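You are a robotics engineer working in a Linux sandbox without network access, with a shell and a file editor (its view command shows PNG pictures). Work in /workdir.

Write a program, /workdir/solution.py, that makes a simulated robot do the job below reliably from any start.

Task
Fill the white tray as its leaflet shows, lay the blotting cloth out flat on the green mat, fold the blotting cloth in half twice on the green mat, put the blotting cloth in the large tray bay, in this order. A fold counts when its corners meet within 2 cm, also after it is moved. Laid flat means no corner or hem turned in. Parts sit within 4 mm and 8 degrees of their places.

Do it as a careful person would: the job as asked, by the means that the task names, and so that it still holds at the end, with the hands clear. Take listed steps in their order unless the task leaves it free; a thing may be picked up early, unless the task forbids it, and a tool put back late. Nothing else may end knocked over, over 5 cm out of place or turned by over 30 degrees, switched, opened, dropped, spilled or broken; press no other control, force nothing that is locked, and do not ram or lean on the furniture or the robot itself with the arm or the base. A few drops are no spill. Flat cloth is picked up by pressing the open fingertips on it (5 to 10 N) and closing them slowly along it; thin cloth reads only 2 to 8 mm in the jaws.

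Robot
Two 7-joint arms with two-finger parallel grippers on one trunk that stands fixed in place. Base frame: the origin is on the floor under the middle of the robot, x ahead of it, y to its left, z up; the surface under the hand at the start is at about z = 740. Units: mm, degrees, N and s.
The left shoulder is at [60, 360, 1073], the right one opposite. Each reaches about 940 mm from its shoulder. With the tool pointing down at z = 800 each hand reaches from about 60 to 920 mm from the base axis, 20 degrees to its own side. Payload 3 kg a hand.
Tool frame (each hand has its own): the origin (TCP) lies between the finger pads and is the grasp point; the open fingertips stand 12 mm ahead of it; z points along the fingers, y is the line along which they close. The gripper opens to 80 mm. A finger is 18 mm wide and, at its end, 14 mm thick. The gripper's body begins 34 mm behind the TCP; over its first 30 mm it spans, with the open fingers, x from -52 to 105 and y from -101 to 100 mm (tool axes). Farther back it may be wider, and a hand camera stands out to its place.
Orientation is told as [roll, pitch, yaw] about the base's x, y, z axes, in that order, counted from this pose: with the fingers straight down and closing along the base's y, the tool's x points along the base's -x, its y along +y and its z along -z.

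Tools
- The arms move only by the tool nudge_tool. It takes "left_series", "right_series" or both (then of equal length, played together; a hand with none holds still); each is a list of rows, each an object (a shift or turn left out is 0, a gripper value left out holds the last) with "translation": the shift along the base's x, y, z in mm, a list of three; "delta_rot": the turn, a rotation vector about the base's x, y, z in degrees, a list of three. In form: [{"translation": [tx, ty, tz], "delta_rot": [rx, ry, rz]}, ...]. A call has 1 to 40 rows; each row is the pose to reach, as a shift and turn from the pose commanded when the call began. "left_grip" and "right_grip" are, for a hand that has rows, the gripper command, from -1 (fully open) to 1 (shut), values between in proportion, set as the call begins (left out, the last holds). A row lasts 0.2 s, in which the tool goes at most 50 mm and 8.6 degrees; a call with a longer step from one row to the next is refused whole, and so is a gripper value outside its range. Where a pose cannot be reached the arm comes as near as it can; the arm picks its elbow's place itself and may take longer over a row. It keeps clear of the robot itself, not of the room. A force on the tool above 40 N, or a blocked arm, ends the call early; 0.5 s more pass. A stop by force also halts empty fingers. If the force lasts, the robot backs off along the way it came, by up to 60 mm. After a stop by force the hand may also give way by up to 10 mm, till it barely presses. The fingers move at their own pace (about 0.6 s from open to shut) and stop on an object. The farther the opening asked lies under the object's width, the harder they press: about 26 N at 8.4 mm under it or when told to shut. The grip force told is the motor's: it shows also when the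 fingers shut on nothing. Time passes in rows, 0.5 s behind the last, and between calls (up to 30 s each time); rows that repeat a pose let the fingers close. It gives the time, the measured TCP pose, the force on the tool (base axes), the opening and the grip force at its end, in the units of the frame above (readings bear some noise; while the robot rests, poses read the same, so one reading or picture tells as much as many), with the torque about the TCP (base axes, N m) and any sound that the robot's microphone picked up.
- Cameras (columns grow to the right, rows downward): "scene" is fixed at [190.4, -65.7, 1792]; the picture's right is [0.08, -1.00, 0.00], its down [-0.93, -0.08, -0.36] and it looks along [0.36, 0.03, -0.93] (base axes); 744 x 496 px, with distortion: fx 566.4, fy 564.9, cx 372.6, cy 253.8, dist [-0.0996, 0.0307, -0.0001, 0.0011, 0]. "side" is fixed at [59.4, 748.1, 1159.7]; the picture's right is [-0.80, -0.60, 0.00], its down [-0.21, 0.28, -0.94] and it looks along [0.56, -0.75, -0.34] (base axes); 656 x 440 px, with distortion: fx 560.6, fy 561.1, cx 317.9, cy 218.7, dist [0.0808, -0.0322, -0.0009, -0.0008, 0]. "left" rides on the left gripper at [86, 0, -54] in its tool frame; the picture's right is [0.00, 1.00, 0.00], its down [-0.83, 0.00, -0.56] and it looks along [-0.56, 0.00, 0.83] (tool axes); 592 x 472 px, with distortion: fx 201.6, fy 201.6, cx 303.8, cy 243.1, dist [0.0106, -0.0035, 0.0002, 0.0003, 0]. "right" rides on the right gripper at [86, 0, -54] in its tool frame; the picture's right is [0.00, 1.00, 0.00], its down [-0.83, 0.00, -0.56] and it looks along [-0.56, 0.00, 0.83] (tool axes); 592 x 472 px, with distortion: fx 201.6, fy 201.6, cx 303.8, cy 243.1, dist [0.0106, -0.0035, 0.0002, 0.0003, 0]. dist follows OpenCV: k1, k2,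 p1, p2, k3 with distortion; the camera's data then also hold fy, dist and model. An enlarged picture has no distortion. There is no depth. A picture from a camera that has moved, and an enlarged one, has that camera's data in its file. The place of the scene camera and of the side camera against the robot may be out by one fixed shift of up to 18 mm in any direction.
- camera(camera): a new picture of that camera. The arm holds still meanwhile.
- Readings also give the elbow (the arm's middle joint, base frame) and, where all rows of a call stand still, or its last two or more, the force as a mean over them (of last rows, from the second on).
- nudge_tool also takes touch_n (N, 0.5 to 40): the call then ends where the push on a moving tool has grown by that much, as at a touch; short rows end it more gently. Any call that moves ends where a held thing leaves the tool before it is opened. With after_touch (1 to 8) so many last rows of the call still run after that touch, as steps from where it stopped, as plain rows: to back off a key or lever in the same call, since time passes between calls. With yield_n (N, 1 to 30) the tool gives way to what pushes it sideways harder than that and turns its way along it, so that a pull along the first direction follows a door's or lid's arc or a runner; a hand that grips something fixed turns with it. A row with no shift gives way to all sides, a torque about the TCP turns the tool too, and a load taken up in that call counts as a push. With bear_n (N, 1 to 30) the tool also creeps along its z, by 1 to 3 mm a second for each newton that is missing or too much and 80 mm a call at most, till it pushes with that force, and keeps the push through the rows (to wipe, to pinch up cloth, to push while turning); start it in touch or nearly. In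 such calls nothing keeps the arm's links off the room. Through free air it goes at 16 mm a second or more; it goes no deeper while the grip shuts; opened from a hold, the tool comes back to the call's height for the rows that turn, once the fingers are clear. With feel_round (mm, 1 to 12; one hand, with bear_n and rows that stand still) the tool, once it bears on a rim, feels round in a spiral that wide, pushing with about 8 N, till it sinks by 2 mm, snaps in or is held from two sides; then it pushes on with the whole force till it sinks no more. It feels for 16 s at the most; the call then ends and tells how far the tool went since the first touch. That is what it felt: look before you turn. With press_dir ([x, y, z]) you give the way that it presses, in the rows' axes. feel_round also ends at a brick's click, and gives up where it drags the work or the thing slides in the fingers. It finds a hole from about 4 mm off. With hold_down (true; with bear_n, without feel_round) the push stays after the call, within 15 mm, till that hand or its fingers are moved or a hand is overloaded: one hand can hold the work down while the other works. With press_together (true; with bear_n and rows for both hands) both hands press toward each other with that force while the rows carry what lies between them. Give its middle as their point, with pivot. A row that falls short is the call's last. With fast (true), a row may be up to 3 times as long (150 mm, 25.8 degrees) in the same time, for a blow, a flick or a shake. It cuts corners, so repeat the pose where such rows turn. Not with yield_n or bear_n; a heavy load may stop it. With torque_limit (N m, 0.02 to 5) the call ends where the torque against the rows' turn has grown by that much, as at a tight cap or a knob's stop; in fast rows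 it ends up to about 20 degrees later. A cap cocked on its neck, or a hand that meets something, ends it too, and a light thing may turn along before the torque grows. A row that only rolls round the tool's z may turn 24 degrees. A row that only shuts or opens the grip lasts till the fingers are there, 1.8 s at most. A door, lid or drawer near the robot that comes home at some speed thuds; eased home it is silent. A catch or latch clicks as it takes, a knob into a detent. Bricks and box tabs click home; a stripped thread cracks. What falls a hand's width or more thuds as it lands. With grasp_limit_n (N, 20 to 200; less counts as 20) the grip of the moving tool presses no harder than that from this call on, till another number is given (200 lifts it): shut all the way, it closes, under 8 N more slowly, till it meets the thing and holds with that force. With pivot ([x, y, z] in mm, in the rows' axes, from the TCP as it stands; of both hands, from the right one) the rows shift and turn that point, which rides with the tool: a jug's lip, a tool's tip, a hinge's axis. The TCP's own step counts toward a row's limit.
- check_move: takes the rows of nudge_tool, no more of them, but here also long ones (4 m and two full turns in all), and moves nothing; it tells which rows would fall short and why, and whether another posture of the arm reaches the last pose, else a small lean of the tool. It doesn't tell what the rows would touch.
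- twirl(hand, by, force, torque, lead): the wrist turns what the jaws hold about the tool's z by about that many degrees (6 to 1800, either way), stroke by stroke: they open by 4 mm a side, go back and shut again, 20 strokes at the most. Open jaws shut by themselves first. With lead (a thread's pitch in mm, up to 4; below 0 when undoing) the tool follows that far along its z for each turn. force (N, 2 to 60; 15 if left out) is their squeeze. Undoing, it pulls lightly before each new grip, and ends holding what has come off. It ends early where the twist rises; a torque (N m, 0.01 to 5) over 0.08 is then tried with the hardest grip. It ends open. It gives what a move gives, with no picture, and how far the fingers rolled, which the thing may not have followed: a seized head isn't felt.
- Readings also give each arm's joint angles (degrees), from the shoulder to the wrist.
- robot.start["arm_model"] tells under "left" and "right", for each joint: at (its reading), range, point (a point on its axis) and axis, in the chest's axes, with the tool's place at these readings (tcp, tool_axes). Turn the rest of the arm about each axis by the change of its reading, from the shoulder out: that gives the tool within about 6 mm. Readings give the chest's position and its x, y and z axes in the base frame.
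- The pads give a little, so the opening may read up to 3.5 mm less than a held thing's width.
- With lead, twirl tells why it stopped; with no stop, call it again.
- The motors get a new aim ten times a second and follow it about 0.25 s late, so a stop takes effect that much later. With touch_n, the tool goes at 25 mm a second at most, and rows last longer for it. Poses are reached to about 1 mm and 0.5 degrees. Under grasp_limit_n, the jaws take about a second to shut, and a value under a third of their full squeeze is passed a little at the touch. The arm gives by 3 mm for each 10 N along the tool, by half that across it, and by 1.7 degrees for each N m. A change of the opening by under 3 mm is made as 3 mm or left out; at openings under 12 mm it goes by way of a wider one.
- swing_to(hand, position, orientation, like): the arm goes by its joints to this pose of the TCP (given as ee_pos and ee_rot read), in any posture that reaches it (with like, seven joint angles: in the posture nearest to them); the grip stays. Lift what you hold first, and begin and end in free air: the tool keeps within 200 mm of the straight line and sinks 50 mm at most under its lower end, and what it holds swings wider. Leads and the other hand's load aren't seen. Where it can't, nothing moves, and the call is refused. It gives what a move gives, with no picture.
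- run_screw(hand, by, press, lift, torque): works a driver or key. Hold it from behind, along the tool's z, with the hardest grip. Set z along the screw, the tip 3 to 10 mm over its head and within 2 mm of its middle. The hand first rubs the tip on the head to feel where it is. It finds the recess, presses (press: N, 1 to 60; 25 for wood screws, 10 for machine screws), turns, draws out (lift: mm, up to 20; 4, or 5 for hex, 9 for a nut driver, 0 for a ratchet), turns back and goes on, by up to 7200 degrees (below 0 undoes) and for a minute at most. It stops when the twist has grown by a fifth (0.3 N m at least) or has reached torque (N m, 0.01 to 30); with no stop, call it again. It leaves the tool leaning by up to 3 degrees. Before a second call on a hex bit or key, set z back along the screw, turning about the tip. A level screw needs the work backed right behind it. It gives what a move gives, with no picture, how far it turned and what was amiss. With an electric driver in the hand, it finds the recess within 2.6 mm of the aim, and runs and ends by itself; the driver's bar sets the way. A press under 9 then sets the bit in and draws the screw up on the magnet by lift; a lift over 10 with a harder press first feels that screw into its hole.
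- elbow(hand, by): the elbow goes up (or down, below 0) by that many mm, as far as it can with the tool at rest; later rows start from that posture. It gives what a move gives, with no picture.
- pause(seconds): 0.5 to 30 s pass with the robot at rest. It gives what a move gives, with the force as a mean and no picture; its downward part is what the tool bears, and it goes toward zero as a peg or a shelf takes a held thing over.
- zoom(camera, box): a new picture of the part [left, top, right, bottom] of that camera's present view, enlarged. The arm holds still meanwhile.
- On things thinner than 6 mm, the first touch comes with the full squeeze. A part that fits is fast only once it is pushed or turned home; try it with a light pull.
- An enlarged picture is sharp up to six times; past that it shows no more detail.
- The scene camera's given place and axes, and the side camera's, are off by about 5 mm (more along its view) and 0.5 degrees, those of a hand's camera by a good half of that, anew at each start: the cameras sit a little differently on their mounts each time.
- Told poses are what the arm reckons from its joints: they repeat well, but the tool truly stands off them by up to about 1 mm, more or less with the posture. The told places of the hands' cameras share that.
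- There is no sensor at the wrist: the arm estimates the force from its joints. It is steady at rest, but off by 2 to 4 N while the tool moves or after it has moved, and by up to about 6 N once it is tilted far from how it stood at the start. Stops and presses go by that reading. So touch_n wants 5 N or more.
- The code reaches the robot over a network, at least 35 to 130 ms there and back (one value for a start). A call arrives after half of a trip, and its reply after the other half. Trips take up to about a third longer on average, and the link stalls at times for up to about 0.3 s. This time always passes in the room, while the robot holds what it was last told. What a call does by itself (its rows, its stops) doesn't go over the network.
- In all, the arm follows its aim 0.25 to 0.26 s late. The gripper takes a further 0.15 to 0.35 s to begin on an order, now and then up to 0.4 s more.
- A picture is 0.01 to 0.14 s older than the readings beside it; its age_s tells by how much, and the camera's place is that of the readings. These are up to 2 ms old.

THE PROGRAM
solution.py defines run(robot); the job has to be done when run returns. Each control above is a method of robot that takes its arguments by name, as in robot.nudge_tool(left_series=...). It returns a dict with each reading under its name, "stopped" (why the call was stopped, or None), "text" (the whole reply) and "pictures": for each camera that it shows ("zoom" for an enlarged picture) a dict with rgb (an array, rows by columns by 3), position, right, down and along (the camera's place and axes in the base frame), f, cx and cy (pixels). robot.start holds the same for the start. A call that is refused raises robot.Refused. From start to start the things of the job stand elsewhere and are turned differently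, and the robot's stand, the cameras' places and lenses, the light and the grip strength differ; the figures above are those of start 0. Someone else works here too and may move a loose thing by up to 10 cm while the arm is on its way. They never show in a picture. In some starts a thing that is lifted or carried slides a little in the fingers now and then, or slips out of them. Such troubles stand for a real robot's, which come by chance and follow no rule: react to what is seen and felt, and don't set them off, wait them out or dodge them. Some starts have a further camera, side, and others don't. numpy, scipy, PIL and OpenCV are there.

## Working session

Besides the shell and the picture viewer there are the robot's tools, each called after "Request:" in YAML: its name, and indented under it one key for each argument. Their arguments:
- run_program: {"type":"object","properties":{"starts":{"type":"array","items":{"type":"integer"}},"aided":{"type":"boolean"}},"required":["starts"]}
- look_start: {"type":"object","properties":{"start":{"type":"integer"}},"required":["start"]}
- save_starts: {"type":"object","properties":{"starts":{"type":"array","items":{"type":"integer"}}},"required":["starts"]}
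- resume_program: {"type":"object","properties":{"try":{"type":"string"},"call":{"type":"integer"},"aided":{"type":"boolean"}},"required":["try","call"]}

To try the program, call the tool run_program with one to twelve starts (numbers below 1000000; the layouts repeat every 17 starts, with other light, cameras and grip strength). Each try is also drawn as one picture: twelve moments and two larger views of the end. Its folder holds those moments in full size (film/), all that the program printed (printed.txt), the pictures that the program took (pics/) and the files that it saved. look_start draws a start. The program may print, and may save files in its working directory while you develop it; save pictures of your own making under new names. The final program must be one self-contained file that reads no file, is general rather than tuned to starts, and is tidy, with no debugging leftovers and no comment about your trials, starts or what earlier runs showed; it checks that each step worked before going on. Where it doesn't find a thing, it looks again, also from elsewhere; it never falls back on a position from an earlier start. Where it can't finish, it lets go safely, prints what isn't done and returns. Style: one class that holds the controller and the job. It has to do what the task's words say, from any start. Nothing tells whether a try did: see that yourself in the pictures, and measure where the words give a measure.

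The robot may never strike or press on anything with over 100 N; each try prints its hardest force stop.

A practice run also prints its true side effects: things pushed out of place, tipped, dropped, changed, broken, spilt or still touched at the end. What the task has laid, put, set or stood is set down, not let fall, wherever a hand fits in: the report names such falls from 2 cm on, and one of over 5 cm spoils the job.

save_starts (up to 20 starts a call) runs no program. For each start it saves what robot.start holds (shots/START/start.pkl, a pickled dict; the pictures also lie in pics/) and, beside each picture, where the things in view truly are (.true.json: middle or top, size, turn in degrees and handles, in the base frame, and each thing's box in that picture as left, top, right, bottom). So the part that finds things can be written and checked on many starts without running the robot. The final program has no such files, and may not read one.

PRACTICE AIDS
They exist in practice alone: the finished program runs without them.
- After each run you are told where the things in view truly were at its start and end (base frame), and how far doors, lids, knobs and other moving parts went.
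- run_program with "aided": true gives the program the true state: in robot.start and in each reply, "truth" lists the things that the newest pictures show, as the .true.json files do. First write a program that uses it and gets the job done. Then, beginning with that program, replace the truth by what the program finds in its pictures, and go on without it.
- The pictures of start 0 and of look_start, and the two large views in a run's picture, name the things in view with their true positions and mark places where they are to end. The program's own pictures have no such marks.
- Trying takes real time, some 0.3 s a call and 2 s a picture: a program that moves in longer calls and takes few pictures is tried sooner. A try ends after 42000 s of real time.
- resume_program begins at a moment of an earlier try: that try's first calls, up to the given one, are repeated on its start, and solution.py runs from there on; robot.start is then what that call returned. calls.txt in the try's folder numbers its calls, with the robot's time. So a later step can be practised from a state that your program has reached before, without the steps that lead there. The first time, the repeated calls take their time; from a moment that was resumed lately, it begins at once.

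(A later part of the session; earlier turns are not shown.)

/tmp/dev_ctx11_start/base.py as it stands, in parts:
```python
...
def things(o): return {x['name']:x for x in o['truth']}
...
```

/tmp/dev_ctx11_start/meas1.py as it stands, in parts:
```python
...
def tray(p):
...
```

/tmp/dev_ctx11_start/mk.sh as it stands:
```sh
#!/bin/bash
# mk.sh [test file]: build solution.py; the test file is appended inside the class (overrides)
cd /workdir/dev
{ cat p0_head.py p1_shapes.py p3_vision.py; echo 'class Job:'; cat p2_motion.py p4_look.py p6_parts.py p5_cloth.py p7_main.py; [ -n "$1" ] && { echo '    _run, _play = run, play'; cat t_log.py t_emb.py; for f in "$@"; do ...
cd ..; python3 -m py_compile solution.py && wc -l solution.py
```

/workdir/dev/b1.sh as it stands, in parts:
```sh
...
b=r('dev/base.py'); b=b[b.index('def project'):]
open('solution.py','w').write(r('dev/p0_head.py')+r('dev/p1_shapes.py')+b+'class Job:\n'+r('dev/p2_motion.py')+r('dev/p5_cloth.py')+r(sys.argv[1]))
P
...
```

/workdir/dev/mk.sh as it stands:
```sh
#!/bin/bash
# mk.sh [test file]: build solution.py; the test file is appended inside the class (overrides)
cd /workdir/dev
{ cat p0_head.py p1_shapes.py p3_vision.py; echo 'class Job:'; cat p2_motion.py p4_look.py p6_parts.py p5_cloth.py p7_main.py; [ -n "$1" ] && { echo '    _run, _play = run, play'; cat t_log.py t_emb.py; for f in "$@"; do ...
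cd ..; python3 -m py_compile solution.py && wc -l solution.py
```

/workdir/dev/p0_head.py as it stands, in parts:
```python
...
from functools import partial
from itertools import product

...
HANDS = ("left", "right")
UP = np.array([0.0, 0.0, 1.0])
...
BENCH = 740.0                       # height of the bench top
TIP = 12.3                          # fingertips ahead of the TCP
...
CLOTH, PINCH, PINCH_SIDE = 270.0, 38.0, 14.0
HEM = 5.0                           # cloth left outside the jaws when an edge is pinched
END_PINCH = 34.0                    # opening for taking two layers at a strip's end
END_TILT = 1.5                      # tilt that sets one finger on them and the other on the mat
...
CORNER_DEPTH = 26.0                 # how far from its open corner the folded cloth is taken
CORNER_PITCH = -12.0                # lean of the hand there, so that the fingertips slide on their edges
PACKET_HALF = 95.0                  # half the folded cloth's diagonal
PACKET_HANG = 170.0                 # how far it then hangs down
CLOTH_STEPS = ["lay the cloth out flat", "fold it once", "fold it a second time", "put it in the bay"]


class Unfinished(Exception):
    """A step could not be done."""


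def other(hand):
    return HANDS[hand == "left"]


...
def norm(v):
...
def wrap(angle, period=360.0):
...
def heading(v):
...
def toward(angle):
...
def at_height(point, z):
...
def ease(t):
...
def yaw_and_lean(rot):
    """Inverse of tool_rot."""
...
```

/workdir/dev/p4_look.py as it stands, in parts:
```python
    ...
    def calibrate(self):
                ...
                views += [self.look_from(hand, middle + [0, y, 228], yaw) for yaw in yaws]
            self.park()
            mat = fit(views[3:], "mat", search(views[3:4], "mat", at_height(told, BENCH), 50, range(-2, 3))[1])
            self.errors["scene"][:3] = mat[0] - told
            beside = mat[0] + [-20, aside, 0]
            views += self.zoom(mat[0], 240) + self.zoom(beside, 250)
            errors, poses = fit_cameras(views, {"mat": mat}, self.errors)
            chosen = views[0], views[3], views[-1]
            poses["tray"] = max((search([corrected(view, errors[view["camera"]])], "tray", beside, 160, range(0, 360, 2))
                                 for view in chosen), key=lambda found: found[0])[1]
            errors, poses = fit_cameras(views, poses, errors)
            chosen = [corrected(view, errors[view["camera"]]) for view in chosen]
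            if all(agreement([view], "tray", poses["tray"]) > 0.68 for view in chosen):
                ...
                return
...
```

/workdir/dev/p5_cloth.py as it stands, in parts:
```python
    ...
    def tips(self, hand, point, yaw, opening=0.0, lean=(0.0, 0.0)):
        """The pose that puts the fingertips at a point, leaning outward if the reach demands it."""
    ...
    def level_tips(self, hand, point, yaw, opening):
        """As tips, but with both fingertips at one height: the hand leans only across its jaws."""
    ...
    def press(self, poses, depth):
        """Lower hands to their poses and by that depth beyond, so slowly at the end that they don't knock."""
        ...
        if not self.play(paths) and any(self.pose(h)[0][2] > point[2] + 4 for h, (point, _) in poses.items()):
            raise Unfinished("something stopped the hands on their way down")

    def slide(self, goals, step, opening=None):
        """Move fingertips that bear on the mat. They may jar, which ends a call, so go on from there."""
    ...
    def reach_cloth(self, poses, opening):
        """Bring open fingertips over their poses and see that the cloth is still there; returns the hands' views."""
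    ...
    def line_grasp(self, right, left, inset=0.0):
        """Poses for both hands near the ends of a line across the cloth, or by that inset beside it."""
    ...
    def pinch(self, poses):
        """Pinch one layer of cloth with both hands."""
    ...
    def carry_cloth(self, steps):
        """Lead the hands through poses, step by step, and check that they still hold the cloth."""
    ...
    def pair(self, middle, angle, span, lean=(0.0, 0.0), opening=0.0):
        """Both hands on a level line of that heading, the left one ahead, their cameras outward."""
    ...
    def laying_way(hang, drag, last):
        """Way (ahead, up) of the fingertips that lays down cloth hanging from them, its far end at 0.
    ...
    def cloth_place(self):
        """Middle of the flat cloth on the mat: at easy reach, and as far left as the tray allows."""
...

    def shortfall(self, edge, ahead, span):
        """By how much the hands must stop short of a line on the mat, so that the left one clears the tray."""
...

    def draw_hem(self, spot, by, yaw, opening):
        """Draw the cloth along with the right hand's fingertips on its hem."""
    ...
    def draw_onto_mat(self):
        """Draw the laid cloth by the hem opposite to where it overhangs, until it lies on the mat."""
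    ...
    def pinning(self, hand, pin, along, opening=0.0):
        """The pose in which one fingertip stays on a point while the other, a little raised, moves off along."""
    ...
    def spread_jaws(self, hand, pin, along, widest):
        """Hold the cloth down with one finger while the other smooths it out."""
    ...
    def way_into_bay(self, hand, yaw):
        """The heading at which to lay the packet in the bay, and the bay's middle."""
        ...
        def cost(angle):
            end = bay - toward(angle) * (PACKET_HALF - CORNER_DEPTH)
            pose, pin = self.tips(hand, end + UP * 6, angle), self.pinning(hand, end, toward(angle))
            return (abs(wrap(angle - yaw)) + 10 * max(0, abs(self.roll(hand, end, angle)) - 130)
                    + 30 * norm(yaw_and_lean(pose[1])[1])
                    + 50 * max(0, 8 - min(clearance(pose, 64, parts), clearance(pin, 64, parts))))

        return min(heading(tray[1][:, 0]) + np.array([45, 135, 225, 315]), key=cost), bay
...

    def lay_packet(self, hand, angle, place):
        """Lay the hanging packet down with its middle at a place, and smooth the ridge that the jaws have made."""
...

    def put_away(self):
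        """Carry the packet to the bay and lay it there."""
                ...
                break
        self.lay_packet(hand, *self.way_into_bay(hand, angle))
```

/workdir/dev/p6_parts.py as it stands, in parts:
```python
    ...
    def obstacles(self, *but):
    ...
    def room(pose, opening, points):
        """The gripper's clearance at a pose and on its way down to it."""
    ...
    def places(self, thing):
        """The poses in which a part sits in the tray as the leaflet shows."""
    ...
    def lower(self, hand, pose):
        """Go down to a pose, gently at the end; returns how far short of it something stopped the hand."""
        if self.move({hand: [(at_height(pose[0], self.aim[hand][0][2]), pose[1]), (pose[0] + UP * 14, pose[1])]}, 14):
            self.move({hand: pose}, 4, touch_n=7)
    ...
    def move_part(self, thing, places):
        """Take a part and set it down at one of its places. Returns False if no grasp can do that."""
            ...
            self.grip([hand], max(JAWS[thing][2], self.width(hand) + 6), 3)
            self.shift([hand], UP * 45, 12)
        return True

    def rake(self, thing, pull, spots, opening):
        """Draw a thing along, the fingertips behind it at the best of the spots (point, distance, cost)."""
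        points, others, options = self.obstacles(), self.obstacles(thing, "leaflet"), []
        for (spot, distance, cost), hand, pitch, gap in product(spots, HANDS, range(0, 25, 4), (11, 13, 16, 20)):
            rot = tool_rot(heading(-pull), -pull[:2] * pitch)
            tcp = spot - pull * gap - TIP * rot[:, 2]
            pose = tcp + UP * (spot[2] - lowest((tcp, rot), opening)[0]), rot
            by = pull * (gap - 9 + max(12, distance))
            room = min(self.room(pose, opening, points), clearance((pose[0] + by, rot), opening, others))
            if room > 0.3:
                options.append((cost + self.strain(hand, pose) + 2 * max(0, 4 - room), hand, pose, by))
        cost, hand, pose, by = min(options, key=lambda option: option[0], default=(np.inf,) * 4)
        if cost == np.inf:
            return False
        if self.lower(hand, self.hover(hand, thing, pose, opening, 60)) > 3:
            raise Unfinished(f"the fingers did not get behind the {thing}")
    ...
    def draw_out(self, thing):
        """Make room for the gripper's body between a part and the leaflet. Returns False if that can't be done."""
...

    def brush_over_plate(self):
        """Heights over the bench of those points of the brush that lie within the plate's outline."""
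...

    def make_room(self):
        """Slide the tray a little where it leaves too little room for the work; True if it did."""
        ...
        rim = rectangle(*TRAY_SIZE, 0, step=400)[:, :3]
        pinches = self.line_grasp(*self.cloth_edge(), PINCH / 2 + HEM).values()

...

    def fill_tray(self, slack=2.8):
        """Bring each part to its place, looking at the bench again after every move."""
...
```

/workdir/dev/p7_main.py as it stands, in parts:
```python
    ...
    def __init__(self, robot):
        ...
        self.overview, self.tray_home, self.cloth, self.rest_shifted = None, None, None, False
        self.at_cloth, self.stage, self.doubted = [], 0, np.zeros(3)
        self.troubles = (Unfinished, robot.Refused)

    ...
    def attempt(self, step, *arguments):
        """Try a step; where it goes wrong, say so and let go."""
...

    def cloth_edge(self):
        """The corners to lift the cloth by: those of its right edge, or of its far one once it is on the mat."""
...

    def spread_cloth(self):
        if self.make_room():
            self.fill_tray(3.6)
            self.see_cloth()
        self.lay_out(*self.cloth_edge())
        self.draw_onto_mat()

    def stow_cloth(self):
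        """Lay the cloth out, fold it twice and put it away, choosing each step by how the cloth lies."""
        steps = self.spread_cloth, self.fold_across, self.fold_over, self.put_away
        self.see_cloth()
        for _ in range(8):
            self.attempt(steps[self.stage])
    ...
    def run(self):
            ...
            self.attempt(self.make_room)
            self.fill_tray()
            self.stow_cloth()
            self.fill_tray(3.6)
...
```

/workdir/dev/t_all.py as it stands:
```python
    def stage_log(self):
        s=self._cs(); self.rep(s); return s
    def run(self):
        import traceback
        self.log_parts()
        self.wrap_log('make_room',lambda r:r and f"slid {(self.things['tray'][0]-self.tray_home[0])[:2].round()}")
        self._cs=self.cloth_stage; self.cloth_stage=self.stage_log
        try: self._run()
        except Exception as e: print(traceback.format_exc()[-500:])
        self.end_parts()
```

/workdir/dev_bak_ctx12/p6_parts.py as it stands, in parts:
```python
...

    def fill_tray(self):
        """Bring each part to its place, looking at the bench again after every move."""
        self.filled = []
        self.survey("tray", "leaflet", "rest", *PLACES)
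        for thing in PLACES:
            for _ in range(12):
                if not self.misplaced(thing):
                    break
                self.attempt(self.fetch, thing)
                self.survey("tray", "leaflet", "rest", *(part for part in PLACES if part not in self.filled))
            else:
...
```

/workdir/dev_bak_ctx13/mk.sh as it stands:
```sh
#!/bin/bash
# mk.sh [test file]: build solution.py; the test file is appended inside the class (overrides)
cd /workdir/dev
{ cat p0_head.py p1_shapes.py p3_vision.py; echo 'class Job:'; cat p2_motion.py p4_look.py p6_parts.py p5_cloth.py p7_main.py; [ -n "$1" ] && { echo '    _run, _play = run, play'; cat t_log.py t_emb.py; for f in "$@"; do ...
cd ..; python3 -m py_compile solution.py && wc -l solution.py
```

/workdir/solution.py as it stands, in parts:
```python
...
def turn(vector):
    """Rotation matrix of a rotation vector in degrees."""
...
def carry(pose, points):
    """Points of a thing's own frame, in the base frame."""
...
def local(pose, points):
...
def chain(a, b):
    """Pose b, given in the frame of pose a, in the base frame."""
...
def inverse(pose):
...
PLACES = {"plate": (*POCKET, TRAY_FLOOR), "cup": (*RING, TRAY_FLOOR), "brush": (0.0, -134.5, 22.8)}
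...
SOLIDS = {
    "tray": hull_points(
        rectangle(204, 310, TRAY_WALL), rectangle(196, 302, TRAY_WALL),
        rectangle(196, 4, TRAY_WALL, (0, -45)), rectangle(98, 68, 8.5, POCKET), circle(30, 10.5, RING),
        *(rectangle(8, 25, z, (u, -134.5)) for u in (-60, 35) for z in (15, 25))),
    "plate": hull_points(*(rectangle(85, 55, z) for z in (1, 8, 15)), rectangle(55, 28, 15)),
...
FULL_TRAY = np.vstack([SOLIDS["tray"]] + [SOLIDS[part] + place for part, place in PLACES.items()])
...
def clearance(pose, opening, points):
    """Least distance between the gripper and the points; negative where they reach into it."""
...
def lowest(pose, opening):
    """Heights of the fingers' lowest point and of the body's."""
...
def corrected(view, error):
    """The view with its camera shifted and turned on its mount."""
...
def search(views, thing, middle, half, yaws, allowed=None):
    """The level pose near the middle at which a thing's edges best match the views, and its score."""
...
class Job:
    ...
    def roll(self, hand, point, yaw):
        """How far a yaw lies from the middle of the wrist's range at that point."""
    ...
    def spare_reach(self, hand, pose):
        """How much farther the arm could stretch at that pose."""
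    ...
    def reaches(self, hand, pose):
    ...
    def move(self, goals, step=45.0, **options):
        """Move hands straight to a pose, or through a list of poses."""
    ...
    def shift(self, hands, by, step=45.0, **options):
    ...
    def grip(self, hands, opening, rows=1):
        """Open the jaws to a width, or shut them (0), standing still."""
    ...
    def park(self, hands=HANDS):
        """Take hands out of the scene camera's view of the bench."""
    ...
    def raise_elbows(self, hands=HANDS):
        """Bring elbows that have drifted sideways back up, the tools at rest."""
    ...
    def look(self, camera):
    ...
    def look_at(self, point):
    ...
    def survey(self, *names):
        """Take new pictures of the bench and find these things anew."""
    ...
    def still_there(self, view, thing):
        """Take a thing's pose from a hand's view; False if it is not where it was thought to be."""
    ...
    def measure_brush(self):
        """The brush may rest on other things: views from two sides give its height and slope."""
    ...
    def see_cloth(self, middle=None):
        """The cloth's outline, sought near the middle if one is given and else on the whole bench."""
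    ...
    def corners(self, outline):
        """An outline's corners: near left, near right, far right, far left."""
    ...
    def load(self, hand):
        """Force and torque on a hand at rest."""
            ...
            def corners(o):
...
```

View /workdir/runs/073_start22/film.png

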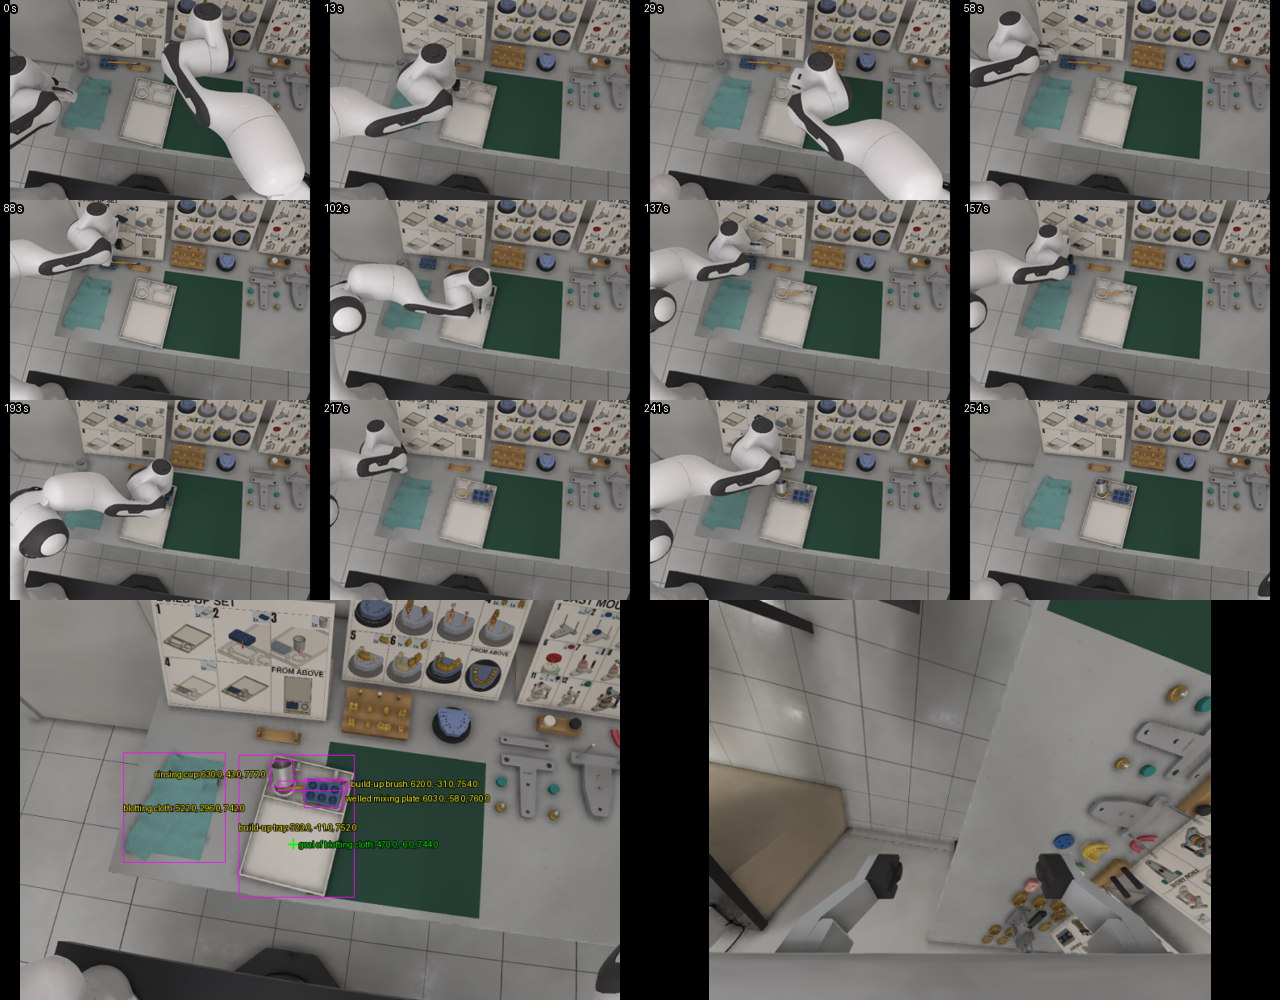

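```bash
cd /workdir; rm -rf dev_bak_ctx14; cp -r dev dev_bak_ctx14; python3 - <<'E'
def edit(p, pairs):
    s=open(p).read()
    for a,b in pairs:
        if isinstance(a,tuple):
            i=s.index(a[0]); j=s.index(a[1],i) if a[1] else len(s); s=s[:i]+b+s[j:]
        else:
            assert s.count(a)==1,(p,a,s.count(a)); s=s.replace(a,b)
    open(p,'w').write(s)

edit('dev/p5_cloth.py',[
(('    def shortfall(','    def draw_hem('),'''    def shortfall(self, edge, ahead, square, span):
        """By how much the hands must stop short of a line on the mat, so that the left one clears the tray."""
        points = carry(self.things["tray"], FULL_TRAY)
        for short in (0, 30, 50, 70):
            pose = self.pair(edge - ahead * short, square, span)["left"]
            if clearance(pose, PINCH, points) > 5 and lowest(pose, PINCH)[1] > BENCH + 18:
                break
        return short

    def cloth_edge(self):
        """The corners to lift the cloth by, and how far beside their line to pinch.

        That is its right edge; once it is on the mat, the edge opposite to the one last held.
        """
        near_left, near_right, far_right, far_left = self.corners(self.cloth)
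        inset = PINCH / 2 + HEM
        if local(self.things["mat"], near_right)[1] > 60:
            return near_right, far_right, inset
        return (near_right, near_left, -inset) if self.laid_away else (far_right, far_left, inset)

    def lift_edge(self, right, left, inset):
        """Lift the cloth by the edge between two corners; returns the point midway between the fingertips."""
        angle, poses = heading(left - right), self.line_grasp(right, left, inset)
        self.reach_cloth(poses, PINCH)
        self.pinch(poses)
        held = {h: at_height(carry(self.aim[h], [0, 0, TIP]), BENCH + 6) for h in HANDS}
        first_span, forward = norm(held["left"] - held["right"]), max(0.0, 510 - held["right"][0])
        lean, steps = np.array([5, 18]) * (angle < 45), []
        for k in ease(np.arange(1, 25) / 24):
            turned, span = angle + (90 - angle) * k, first_span + (EDGE_SPAN - first_span) * min(1, 3 * k)
            middle = held["right"] + toward(turned) * span / 2 + [forward * k, 0, (EDGE_HANG + 85) * k]
            steps.append(self.pair(middle, turned, span, lean * min(1, 6 * k, 2 - 2 * k)))
        self.carry_cloth(steps)
        self.raise_elbows()
        return middle

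    def lay_out(self, middle, away):
        """Lay the cloth that hangs from both hands on the mat, going away from the robot or toward it."""
        ahead, beside = self.things["mat"][1].T[:2] * [[1 if away else -1], [1]]
        square, touch = heading(beside), self.cloth_place() - ahead * (CLOTH / 2 + 30 * (not away))
        touch = touch - ahead * self.shortfall(touch + ahead * (EDGE_HANG + 4), ahead, square, EDGE_SPAN)
        spare = touch[0] - 290 if away else 905 - norm((touch + beside * EDGE_SPAN / 2 - self.shoulder["left"])[:2])
        way = [touch + ahead * s + UP * z for s, z in self.laying_way(EDGE_HANG, np.clip(spare, 10, 100), 11)]
        over = at_height(way[0], middle[2])
        self.carry_cloth([self.pair(middle + (over - middle) * [k ** 2, k, k], 90 + (square - 90) * k, EDGE_SPAN)
                          for k in ease(np.arange(1, 25) / 24)])
        self.raise_elbows()
        self.carry_cloth([self.pair(point, square, EDGE_SPAN) for point in [(over + way[0]) / 2] + way])
        self.laid_away, edge = away, touch + ahead * EDGE_HANG
        for opening in (0, 14, 28, 42):
            poses = self.pair(edge - ahead * opening / 2 - UP * 2, square, EDGE_SPAN, opening=opening)
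            self.move(poses, 3.5, opening=opening)
        self.shift(HANDS, UP * 30, 10)
        self.park(["left"])
        for side, pull in ((1, 46), (-1, 28)):
            spot = edge - ahead * 9 + beside * side * EDGE_SPAN / 2
            self.draw_hem(spot, ahead * pull + beside * side * 3, square, 0)

'''),
('''            end = bay - toward(angle) * (PACKET_HALF - CORNER_DEPTH)
            pose, pin = self.tips(hand, end + UP * 6, angle), self.pinning(hand, end, toward(angle))
            return (abs(wrap(angle - yaw)) + 10 * max(0, abs(self.roll(hand, end, angle)) - 130)
                    + 30 * norm(yaw_and_lean(pose[1])[1])
                    + 50 * max(0, 8 - min(clearance(pose, 64, parts), clearance(pin, 64, parts))))
''','''            end, ridge = (bay - toward(angle) * (PACKET_HALF - depth) for depth in (CORNER_DEPTH, RIDGE_DEPTH))
            poses = (self.tips(hand, end + UP * 6, angle), self.tips(hand, ridge, angle),
                     self.pinning(hand, ridge, -toward(angle), 64))
            return (abs(wrap(angle - yaw)) + 10 * max(0, abs(self.roll(hand, end, angle)) - 130)
                    + 30 * norm(yaw_and_lean(poses[0][1])[1])
                    + 50 * max(0, 8 - min(clearance(pose, 64, parts) for pose in poses)))
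'''),
(('    def lay_packet(','    def put_away('),'''    def lay_packet(self, hand, corner, inward):
        """Lay the hanging packet down so that the held corner comes to lie at that point."""
        start = corner + inward * (CORNER_DEPTH + PACKET_HANG + 4)
        way = [start - inward * s + UP * z for s, z in self.laying_way(PACKET_HANG, 30, 6)]
        self.carry_cloth([{hand: self.tips(hand, point, heading(inward), 0, inward[:2] * CORNER_PITCH)}
                          for point in [way[0] + UP * 15] + way])
        self.grip([hand], 64, 4)
        self.shift([hand], UP * 45, 15)

    def smooth_corner(self, hand, corner, inward):
        """Flatten the ridge that the jaws have left: spread it sideways, then stroke it toward the corner."""
        point, rot = self.tips(hand, corner + inward * RIDGE_DEPTH + UP * 0.3, heading(inward))
        self.move({hand: (point + UP * 50, rot)}, 20, opening=24)
        self.grip([hand], 24, 2)
        self.press({hand: (point, rot)}, 0)
        for opening in (38, 52, 66):
            self.slide({hand: (point, rot)}, 3, opening)
        self.shift([hand], UP * 50, 12)
        self.grip([hand], 0)
        pin = corner + inward * (RIDGE_DEPTH + 8) + UP
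        self.move({hand: self.pinning(hand, pin + UP * 50, -inward)}, 20)
        self.spread_jaws(hand, pin, -inward, 64)

'''),
('''        self.lay_packet(hand, *self.way_into_bay(hand, angle))
''','''        angle, bay = self.way_into_bay(hand, angle)
        corner = bay - toward(angle) * PACKET_HALF
        self.lay_packet(hand, corner, toward(angle))
        self.smooth_corner(hand, corner, toward(angle))
'''),
])
edit('dev/p0_head.py',[
('from itertools import product','from itertools import product, takewhile'),
('''END_PINCH = 34.0 ''','''EDGE_HANG = CLOTH - PINCH - HEM     # how far the cloth then hangs down
EDGE_SPAN = CLOTH - 2 * PINCH_SIDE + 2   # and how far apart the hands hold it
END_PINCH = 34.0 '''),
('PACKET_HALF = 95.0 ','RIDGE_DEPTH = 48.0                  # how far from that corner the ridge left by the jaws is spread\nPACKET_HALF = 95.0 '),
('# how far it then hangs down\nCLOTH_STEPS','# how far it hangs down from the jaws\nCLOTH_STEPS'),
(('class Unfinished','def other('),''),
])
edit('dev/p7_main.py',[
(('    def cloth_edge(','    def stow_cloth('),'''    def spread_cloth(self):
        if self.make_room():
            self.fill_tray()
            self.see_cloth()
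        right, left, inset = self.cloth_edge()
        self.lay_out(self.lift_edge(right, left, inset), inset > 0)
        self.draw_onto_mat()

'''),
('self.at_cloth, self.stage, self.doubted = [], 0, np.zeros(3)','self.at_cloth, self.stage, self.laid_away, self.doubted = [], 0, True, np.zeros(3)'),
('(Unfinished, robot.Refused)','(RuntimeError, ValueError, robot.Refused)'),
('for _ in range(8):','for _ in range(9):'),
('            self.fill_tray(3.6)\n        except','            self.fill_tray()\n        except'),
])
edit('dev/p6_parts.py',[
('(pose[0] + UP * 14, pose[1])]}, 14)','(pose[0] + UP * 22, pose[1])]}, 14)'),
('''            self.shift([hand], UP * 45, 12)
        return True

    def rake(''','''            self.shift([hand], UP * 45, 12)
        if thing == "cup" and places == self.places:
            self.centre_cup(hand)
        return True

    def centre_cup(self, hand):
        """Shut the jaws on the cup once more, crosswise, in case it slid in them and stands on its ring's rim."""
        point, yaw = carry(self.things["tray"], PLACES["cup"]) + UP * 24, yaw_and_lean(self.aim[hand][1])[0]
        for spin in (90, -90, 65, -65, 115, -115):
            pose = self.level_tips(hand, point, yaw + spin, 0)
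            if self.reaches(hand, pose) and self.room(pose, 76, self.obstacles("cup")) > 2:
                if self.move({hand: (pose[0] + UP * 45, pose[1])}, opening=76) and self.lower(hand, pose) < 3:
                    self.grip([hand], 0)
                    self.grip([hand], 66, 3)
                self.shift([hand], UP * 45, 12)
                return

    def rake('''),
(('    def brush_over_plate(','    def make_room('),'''    def brush_over(self, pose, half, height=-np.inf):
        """Whether some of the brush lies within that much of a pose, and higher over it than the height."""
        brush = local(pose, carry(self.things["brush"], SOLIDS["brush"]))
        return ((np.abs(brush[:, :2]) < half).all(axis=1) & (brush[:, 2] > height)).any()

    def brush_blocks(self, thing):
        """Whether the brush lies on the plate that is to be moved, or across a part's place."""
        if self.brush_over(self.places(thing)[0], (46, 31) if thing == "plate" else (28, 28)):
            self.measure_brush()
            return True
        if thing == "plate" and self.brush_over(self.things["plate"], (42, 27)):
            self.measure_brush()
            return self.brush_over(self.things["plate"], (42, 27), 16)
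        return False

    def misplaced(self, thing, slack):
        """Whether a part, as last seen, is off its place in the tray by more than the slack."""
        point, rot = chain(inverse(self.things["tray"]), self.things[thing])
        angle = {"plate": wrap(heading(rot[:, 0]), 180), "cup": 0, "brush": heading(rot[:, 0])}[thing]
        return norm((point - PLACES[thing])[:2]) > slack or abs(angle) > 1.8 * slack

    def in_place(self, thing, strict):
        """Whether a part sits in its place. Where the scene camera leaves a doubt, a hand takes a close look."""
        slack = 2.8 if strict and thing not in self.filled else 3.6
        if thing == "cup" and self.misplaced(thing, slack) and not self.misplaced(thing, 7):
            view = self.look_at(self.things[thing][0])
            with suppress(RuntimeError):
                self.still_there(view, "tray")
                self.still_there(view, thing)
        return not self.misplaced(thing, slack)

    def fetch(self, thing):
        """One step toward getting a part into the tray."""
        if thing == "brush":
            self.measure_brush()
        elif self.brush_blocks(thing):
            if self.move_part("brush", self.spare_places) or self.draw_out("brush"):
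                return
            raise Unfinished("no way to take the brush out of the way was found")
        on_mat = (np.abs(local(self.things["mat"], self.things[thing][0])[:2]) < 130).all()
        if not (self.move_part(thing, self.places) or not on_mat and self.move_part(thing, self.spare_places)
                or self.draw_out(thing)):
            raise Unfinished(f"no way to take the {thing} was found")

'''),
('self.line_grasp(*self.cloth_edge(), PINCH / 2 + HEM).values()','self.line_grasp(*self.cloth_edge()).values()'),
(('    def fill_tray(',None),'''    def fill_tray(self):
        """Bring the parts to their places in their order, looking at all of them again after every move."""
        for count in range(20):
            self.survey("tray", "leaflet", "rest", *PLACES)
            self.filled = list(takewhile(partial(self.in_place, strict=count < 9), PLACES))
            if len(self.filled) == len(PLACES):
                return
            self.attempt(self.fetch, list(PLACES)[len(self.filled)])
        raise Unfinished("the parts did not come to sit in their places")
'''),
])
E
sed -i 's/Unfinished/RuntimeError/g' dev/p*.py dev/t_all.py dev/t_v10.py; bash dev/mk.sh; awk 'length>120{print FILENAME": "FNR": "length}' solution.py; python3 -m pyflakes solution.py 2>&1 | head; cat dev/t_dry.py | head -20; ls dev/*.py | wc -l
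```

```text
1593 solution.py
solution.py: 699: 121
python3.13: No module named pyflakes

    def __init__(self, robot):
        self.robot, self.state = robot, robot.start
        self.aim = {h: self.pose(h) for h in HANDS}
        self.shoulder = {"left":np.array([60,360,1073.]),"right":np.array([60,-360,1073.])}
        self.log=[]
    def rec(self,tag):
        self.log.append(dict(tag=tag,short='would meet' in self.state['text'],**{h:(self.state[h+'_joint angles'],self.pose(h),self.aim[h]) for h in HANDS}))
    def slow(self,steps,tag,n=2):
        for i in range(0,len(steps),n):
            part=steps[i:i+n]
            self.play({h:[s[h] for s in part] for h in part[0]}); self.rec(tag)
            if self.log[-1]['short']: print(tag,i,'short'); return False
        return True
    def run(self):
        import pickle
        self.rec('start'); self.park(); self.rec('park')
        Z=UP*40
        near,far=np.array([398,106,740.])+Z,np.array([655,98,740.])+Z
        along = unit(far - near)
69
```

```bash
cd /workdir; sed -n 699p solution.py; python3 - <<'E'
s=open('dev/p4_look.py').read()
a='''            poses["tray"] = max((search([corrected(view, errors[view["camera"]])], "tray", beside, 160, range(0, 360, 2))
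                                 for view in chosen), key=lambda found: found[0])[1]
'''
b='''            found = [search([corrected(view, errors[view["camera"]])], "tray", beside, 160, range(0, 360, 2))
                     for view in chosen]
            poses["tray"] = max(found, key=lambda match: match[0])[1]
'''
assert a in s; open('dev/p4_look.py','w').write(s.replace(a,b))
E
cat > dev/lint.py <<'E'
import ast,builtins,re,symtable
src=open('/workdir/solution.py').read(); tree=ast.parse(src)
top=symtable.symtable(src,'s','exec'); defined={s.get_name() for s in top.get_symbols() if s.is_assigned() or s.is_imported() or s.is_namespace()}|set(dir(builtins))
used=set()
def walk(t):
    for s in t.get_symbols():
        if s.is_referenced() and (s.is_global() or t is top):
            used.add(s.get_name())
            if s.get_name() not in defined: print('undefined',s.get_name(),t.get_name())
    for c in t.get_children(): walk(c)
walk(top)
print('unused globals',sorted(defined-used-set(dir(builtins))))
cls=[n for n in tree.body if isinstance(n,ast.ClassDef)][0]
meth={n.name for n in cls.body if isinstance(n,ast.FunctionDef)}
attrs={n.attr for n in ast.walk(cls) if isinstance(n,ast.Attribute) and isinstance(n.value,ast.Name) and n.value.id=='self'}
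stored={n.attr for n in ast.walk(cls) if isinstance(n,ast.Attribute) and isinstance(n.ctx,ast.Store)}
print('unknown attrs',attrs-meth-stored,'unused methods',meth-attrs-{'__init__','run'})
print('long',[i+1 for i,l in enumerate(src.split('\n')) if len(l)>120])
E
bash dev/mk.sh; python3 dev/lint.py
```

```text
            poses["tray"] = max((search([corrected(view, errors[view["camera"]])], "tray", beside, 160, range(0, 360, 2))
1594 solution.py
unused globals ['run']
unknown attrs set() unused methods set()
long []
```

```bash
cd /workdir; cat > dev/mock.py <<'E'
import sys,pickle,glob,numpy as np
sys.path.insert(0,'/workdir')
import solution as S
from scipy.spatial.transform import Rotation
class Rob:
    Refused=type('Refused',(Exception,),{})
    def __init__(s):
        s.start=pickle.load(open('/workdir/shots/0/start.pkl','rb')); s.start['stopped']=None; s.start['text']=''; s.st=dict(s.start); s.worst={}
    def nudge_tool(s,**k):
        st=dict(s.st)
        for h in S.HANDS:
            if h+'_series' in k:
                p,r=s.job.aim[h]
                for row in k[h+'_series']:
                    P,R=p+row['translation'],S.turn(row['delta_rot'])@r
                    s.worst[h]=min(s.worst.get(h,999),round(s.job.spare_reach(h,(P,R))))
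                st[h+'_ee_pos']=P; st[h+'_ee_rot']=Rotation.from_matrix(R@S.DOWN).as_euler('xyz',degrees=True)
                if h+'_grip' in k: st[h+'_width']=max(3,40*(1-k[h+'_grip']))
        s.st=st; return st
    def elbow(s,**k): return s.st
    swing_to=elbow
for d in sorted(glob.glob('/workdir/runs/077_start*')):
    r=Rob(); j=S.Job(r); r.job=j; j.__dict__.update(pickle.load(open(d+'/job.pkl','rb')))
    kept=pickle.load(open(d+'/kept.pkl','rb'))[0]; j.cloth=kept[0][1]
    j.look=lambda h:None; j.check_cloth=lambda v:None
    right,left,inset=j.cloth_edge(); j.park(); r.worst={}
    j.lay_out(j.lift_edge(right,left,inset),inset>0); w=dict(r.worst); r.worst={}
    for p in S.PLACES: j.things[p]=j.places(p)[0]
    a,bay=j.way_into_bay('right',45); c=bay-S.toward(a)*95
    j.aim['right']=j.tips('right',bay+S.toward(a)*150+S.UP*250,a); j.lay_packet('right',c,S.toward(a)); j.smooth_corner('right',c,S.toward(a))
    n=[]; j.lower=lambda h,p:n.append(1) or 0
    for h in S.HANDS:
        j.aim[h]=j.tips(h,j.things['cup'][0]+S.UP*70,0); j.centre_cup(h)
    print(d[-7:],inset,w,round(a),len(n),j.brush_blocks('plate'),j.brush_blocks('cup'),[j.in_place(p,True) for p in S.PLACES])
E
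python3 dev/mock.py
```

```text
_start0 -24.0 {'right': 34, 'left': 9} 425 2 False False [True, True, True]
_start1 -24.0 {'right': 57, 'left': 7} 52 2 False False [True, True, True]
start11 -24.0 {'right': 33, 'left': 8} 44 2 False False [True, True, True]
start12 -24.0 {'right': 31, 'left': 9} 398 2 False False [True, True, True]
start13 -24.0 {'right': 57, 'left': 9} 54 2 False False [True, True, True]
start14 -24.0 {'right': 47, 'left': 8} 45 0 False False [True, True, True]
start15 -24.0 {'right': 89, 'left': -13} 48 2 False False [True, True, True]
_start2 -24.0 {'right': 49, 'left': 8} 44 2 False False [True, True, True]
_start3 -24.0 {'right': 107, 'left': 8} 405 2 False False [True, True, True]
_start5 -24.0 {'right': 33, 'left': 8} 397 2 False False [True, True, True]
_start7 -24.0 {'right': 56, 'left': -15} 46 2 False False [True, True, True]
_start9 -24.0 {'right': 59, 'left': 6} 46 2 False False [True, True, True]
```

```bash
cd /workdir; sed -i 's/(CLOTH \/ 2 + 30 \* (not away))/(CLOTH \/ 2 + 15 * (not away))/; s/if away else 905 - norm/if away else 890 - norm/' dev/p5_cloth.py; bash dev/mk.sh; python3 dev/lint.py; python3 dev/mock.py | cut -c1-50
```

```text
1594 solution.py
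unused globals ['run']
unknown attrs set() unused methods set()
long []
_start0 -24.0 {'right': 52, 'left': 9} 425 2 False
_start1 -24.0 {'right': 75, 'left': 9} 52 2 False 
start11 -24.0 {'right': 50, 'left': 8} 44 2 False 
start12 -24.0 {'right': 45, 'left': 9} 398 2 False
start13 -24.0 {'right': 71, 'left': 8} 54 2 False 
start14 -24.0 {'right': 64, 'left': 8} 45 0 False 
start15 -24.0 {'right': 103, 'left': -3} 48 2 Fals
_start2 -24.0 {'right': 67, 'left': 8} 44 2 False 
_start3 -24.0 {'right': 125, 'left': 8} 405 2 Fals
_start5 -24.0 {'right': 47, 'left': 8} 397 2 False
_start7 -24.0 {'right': 70, 'left': -4} 46 2 False
_start9 -24.0 {'right': 76, 'left': 9} 46 2 False 
```

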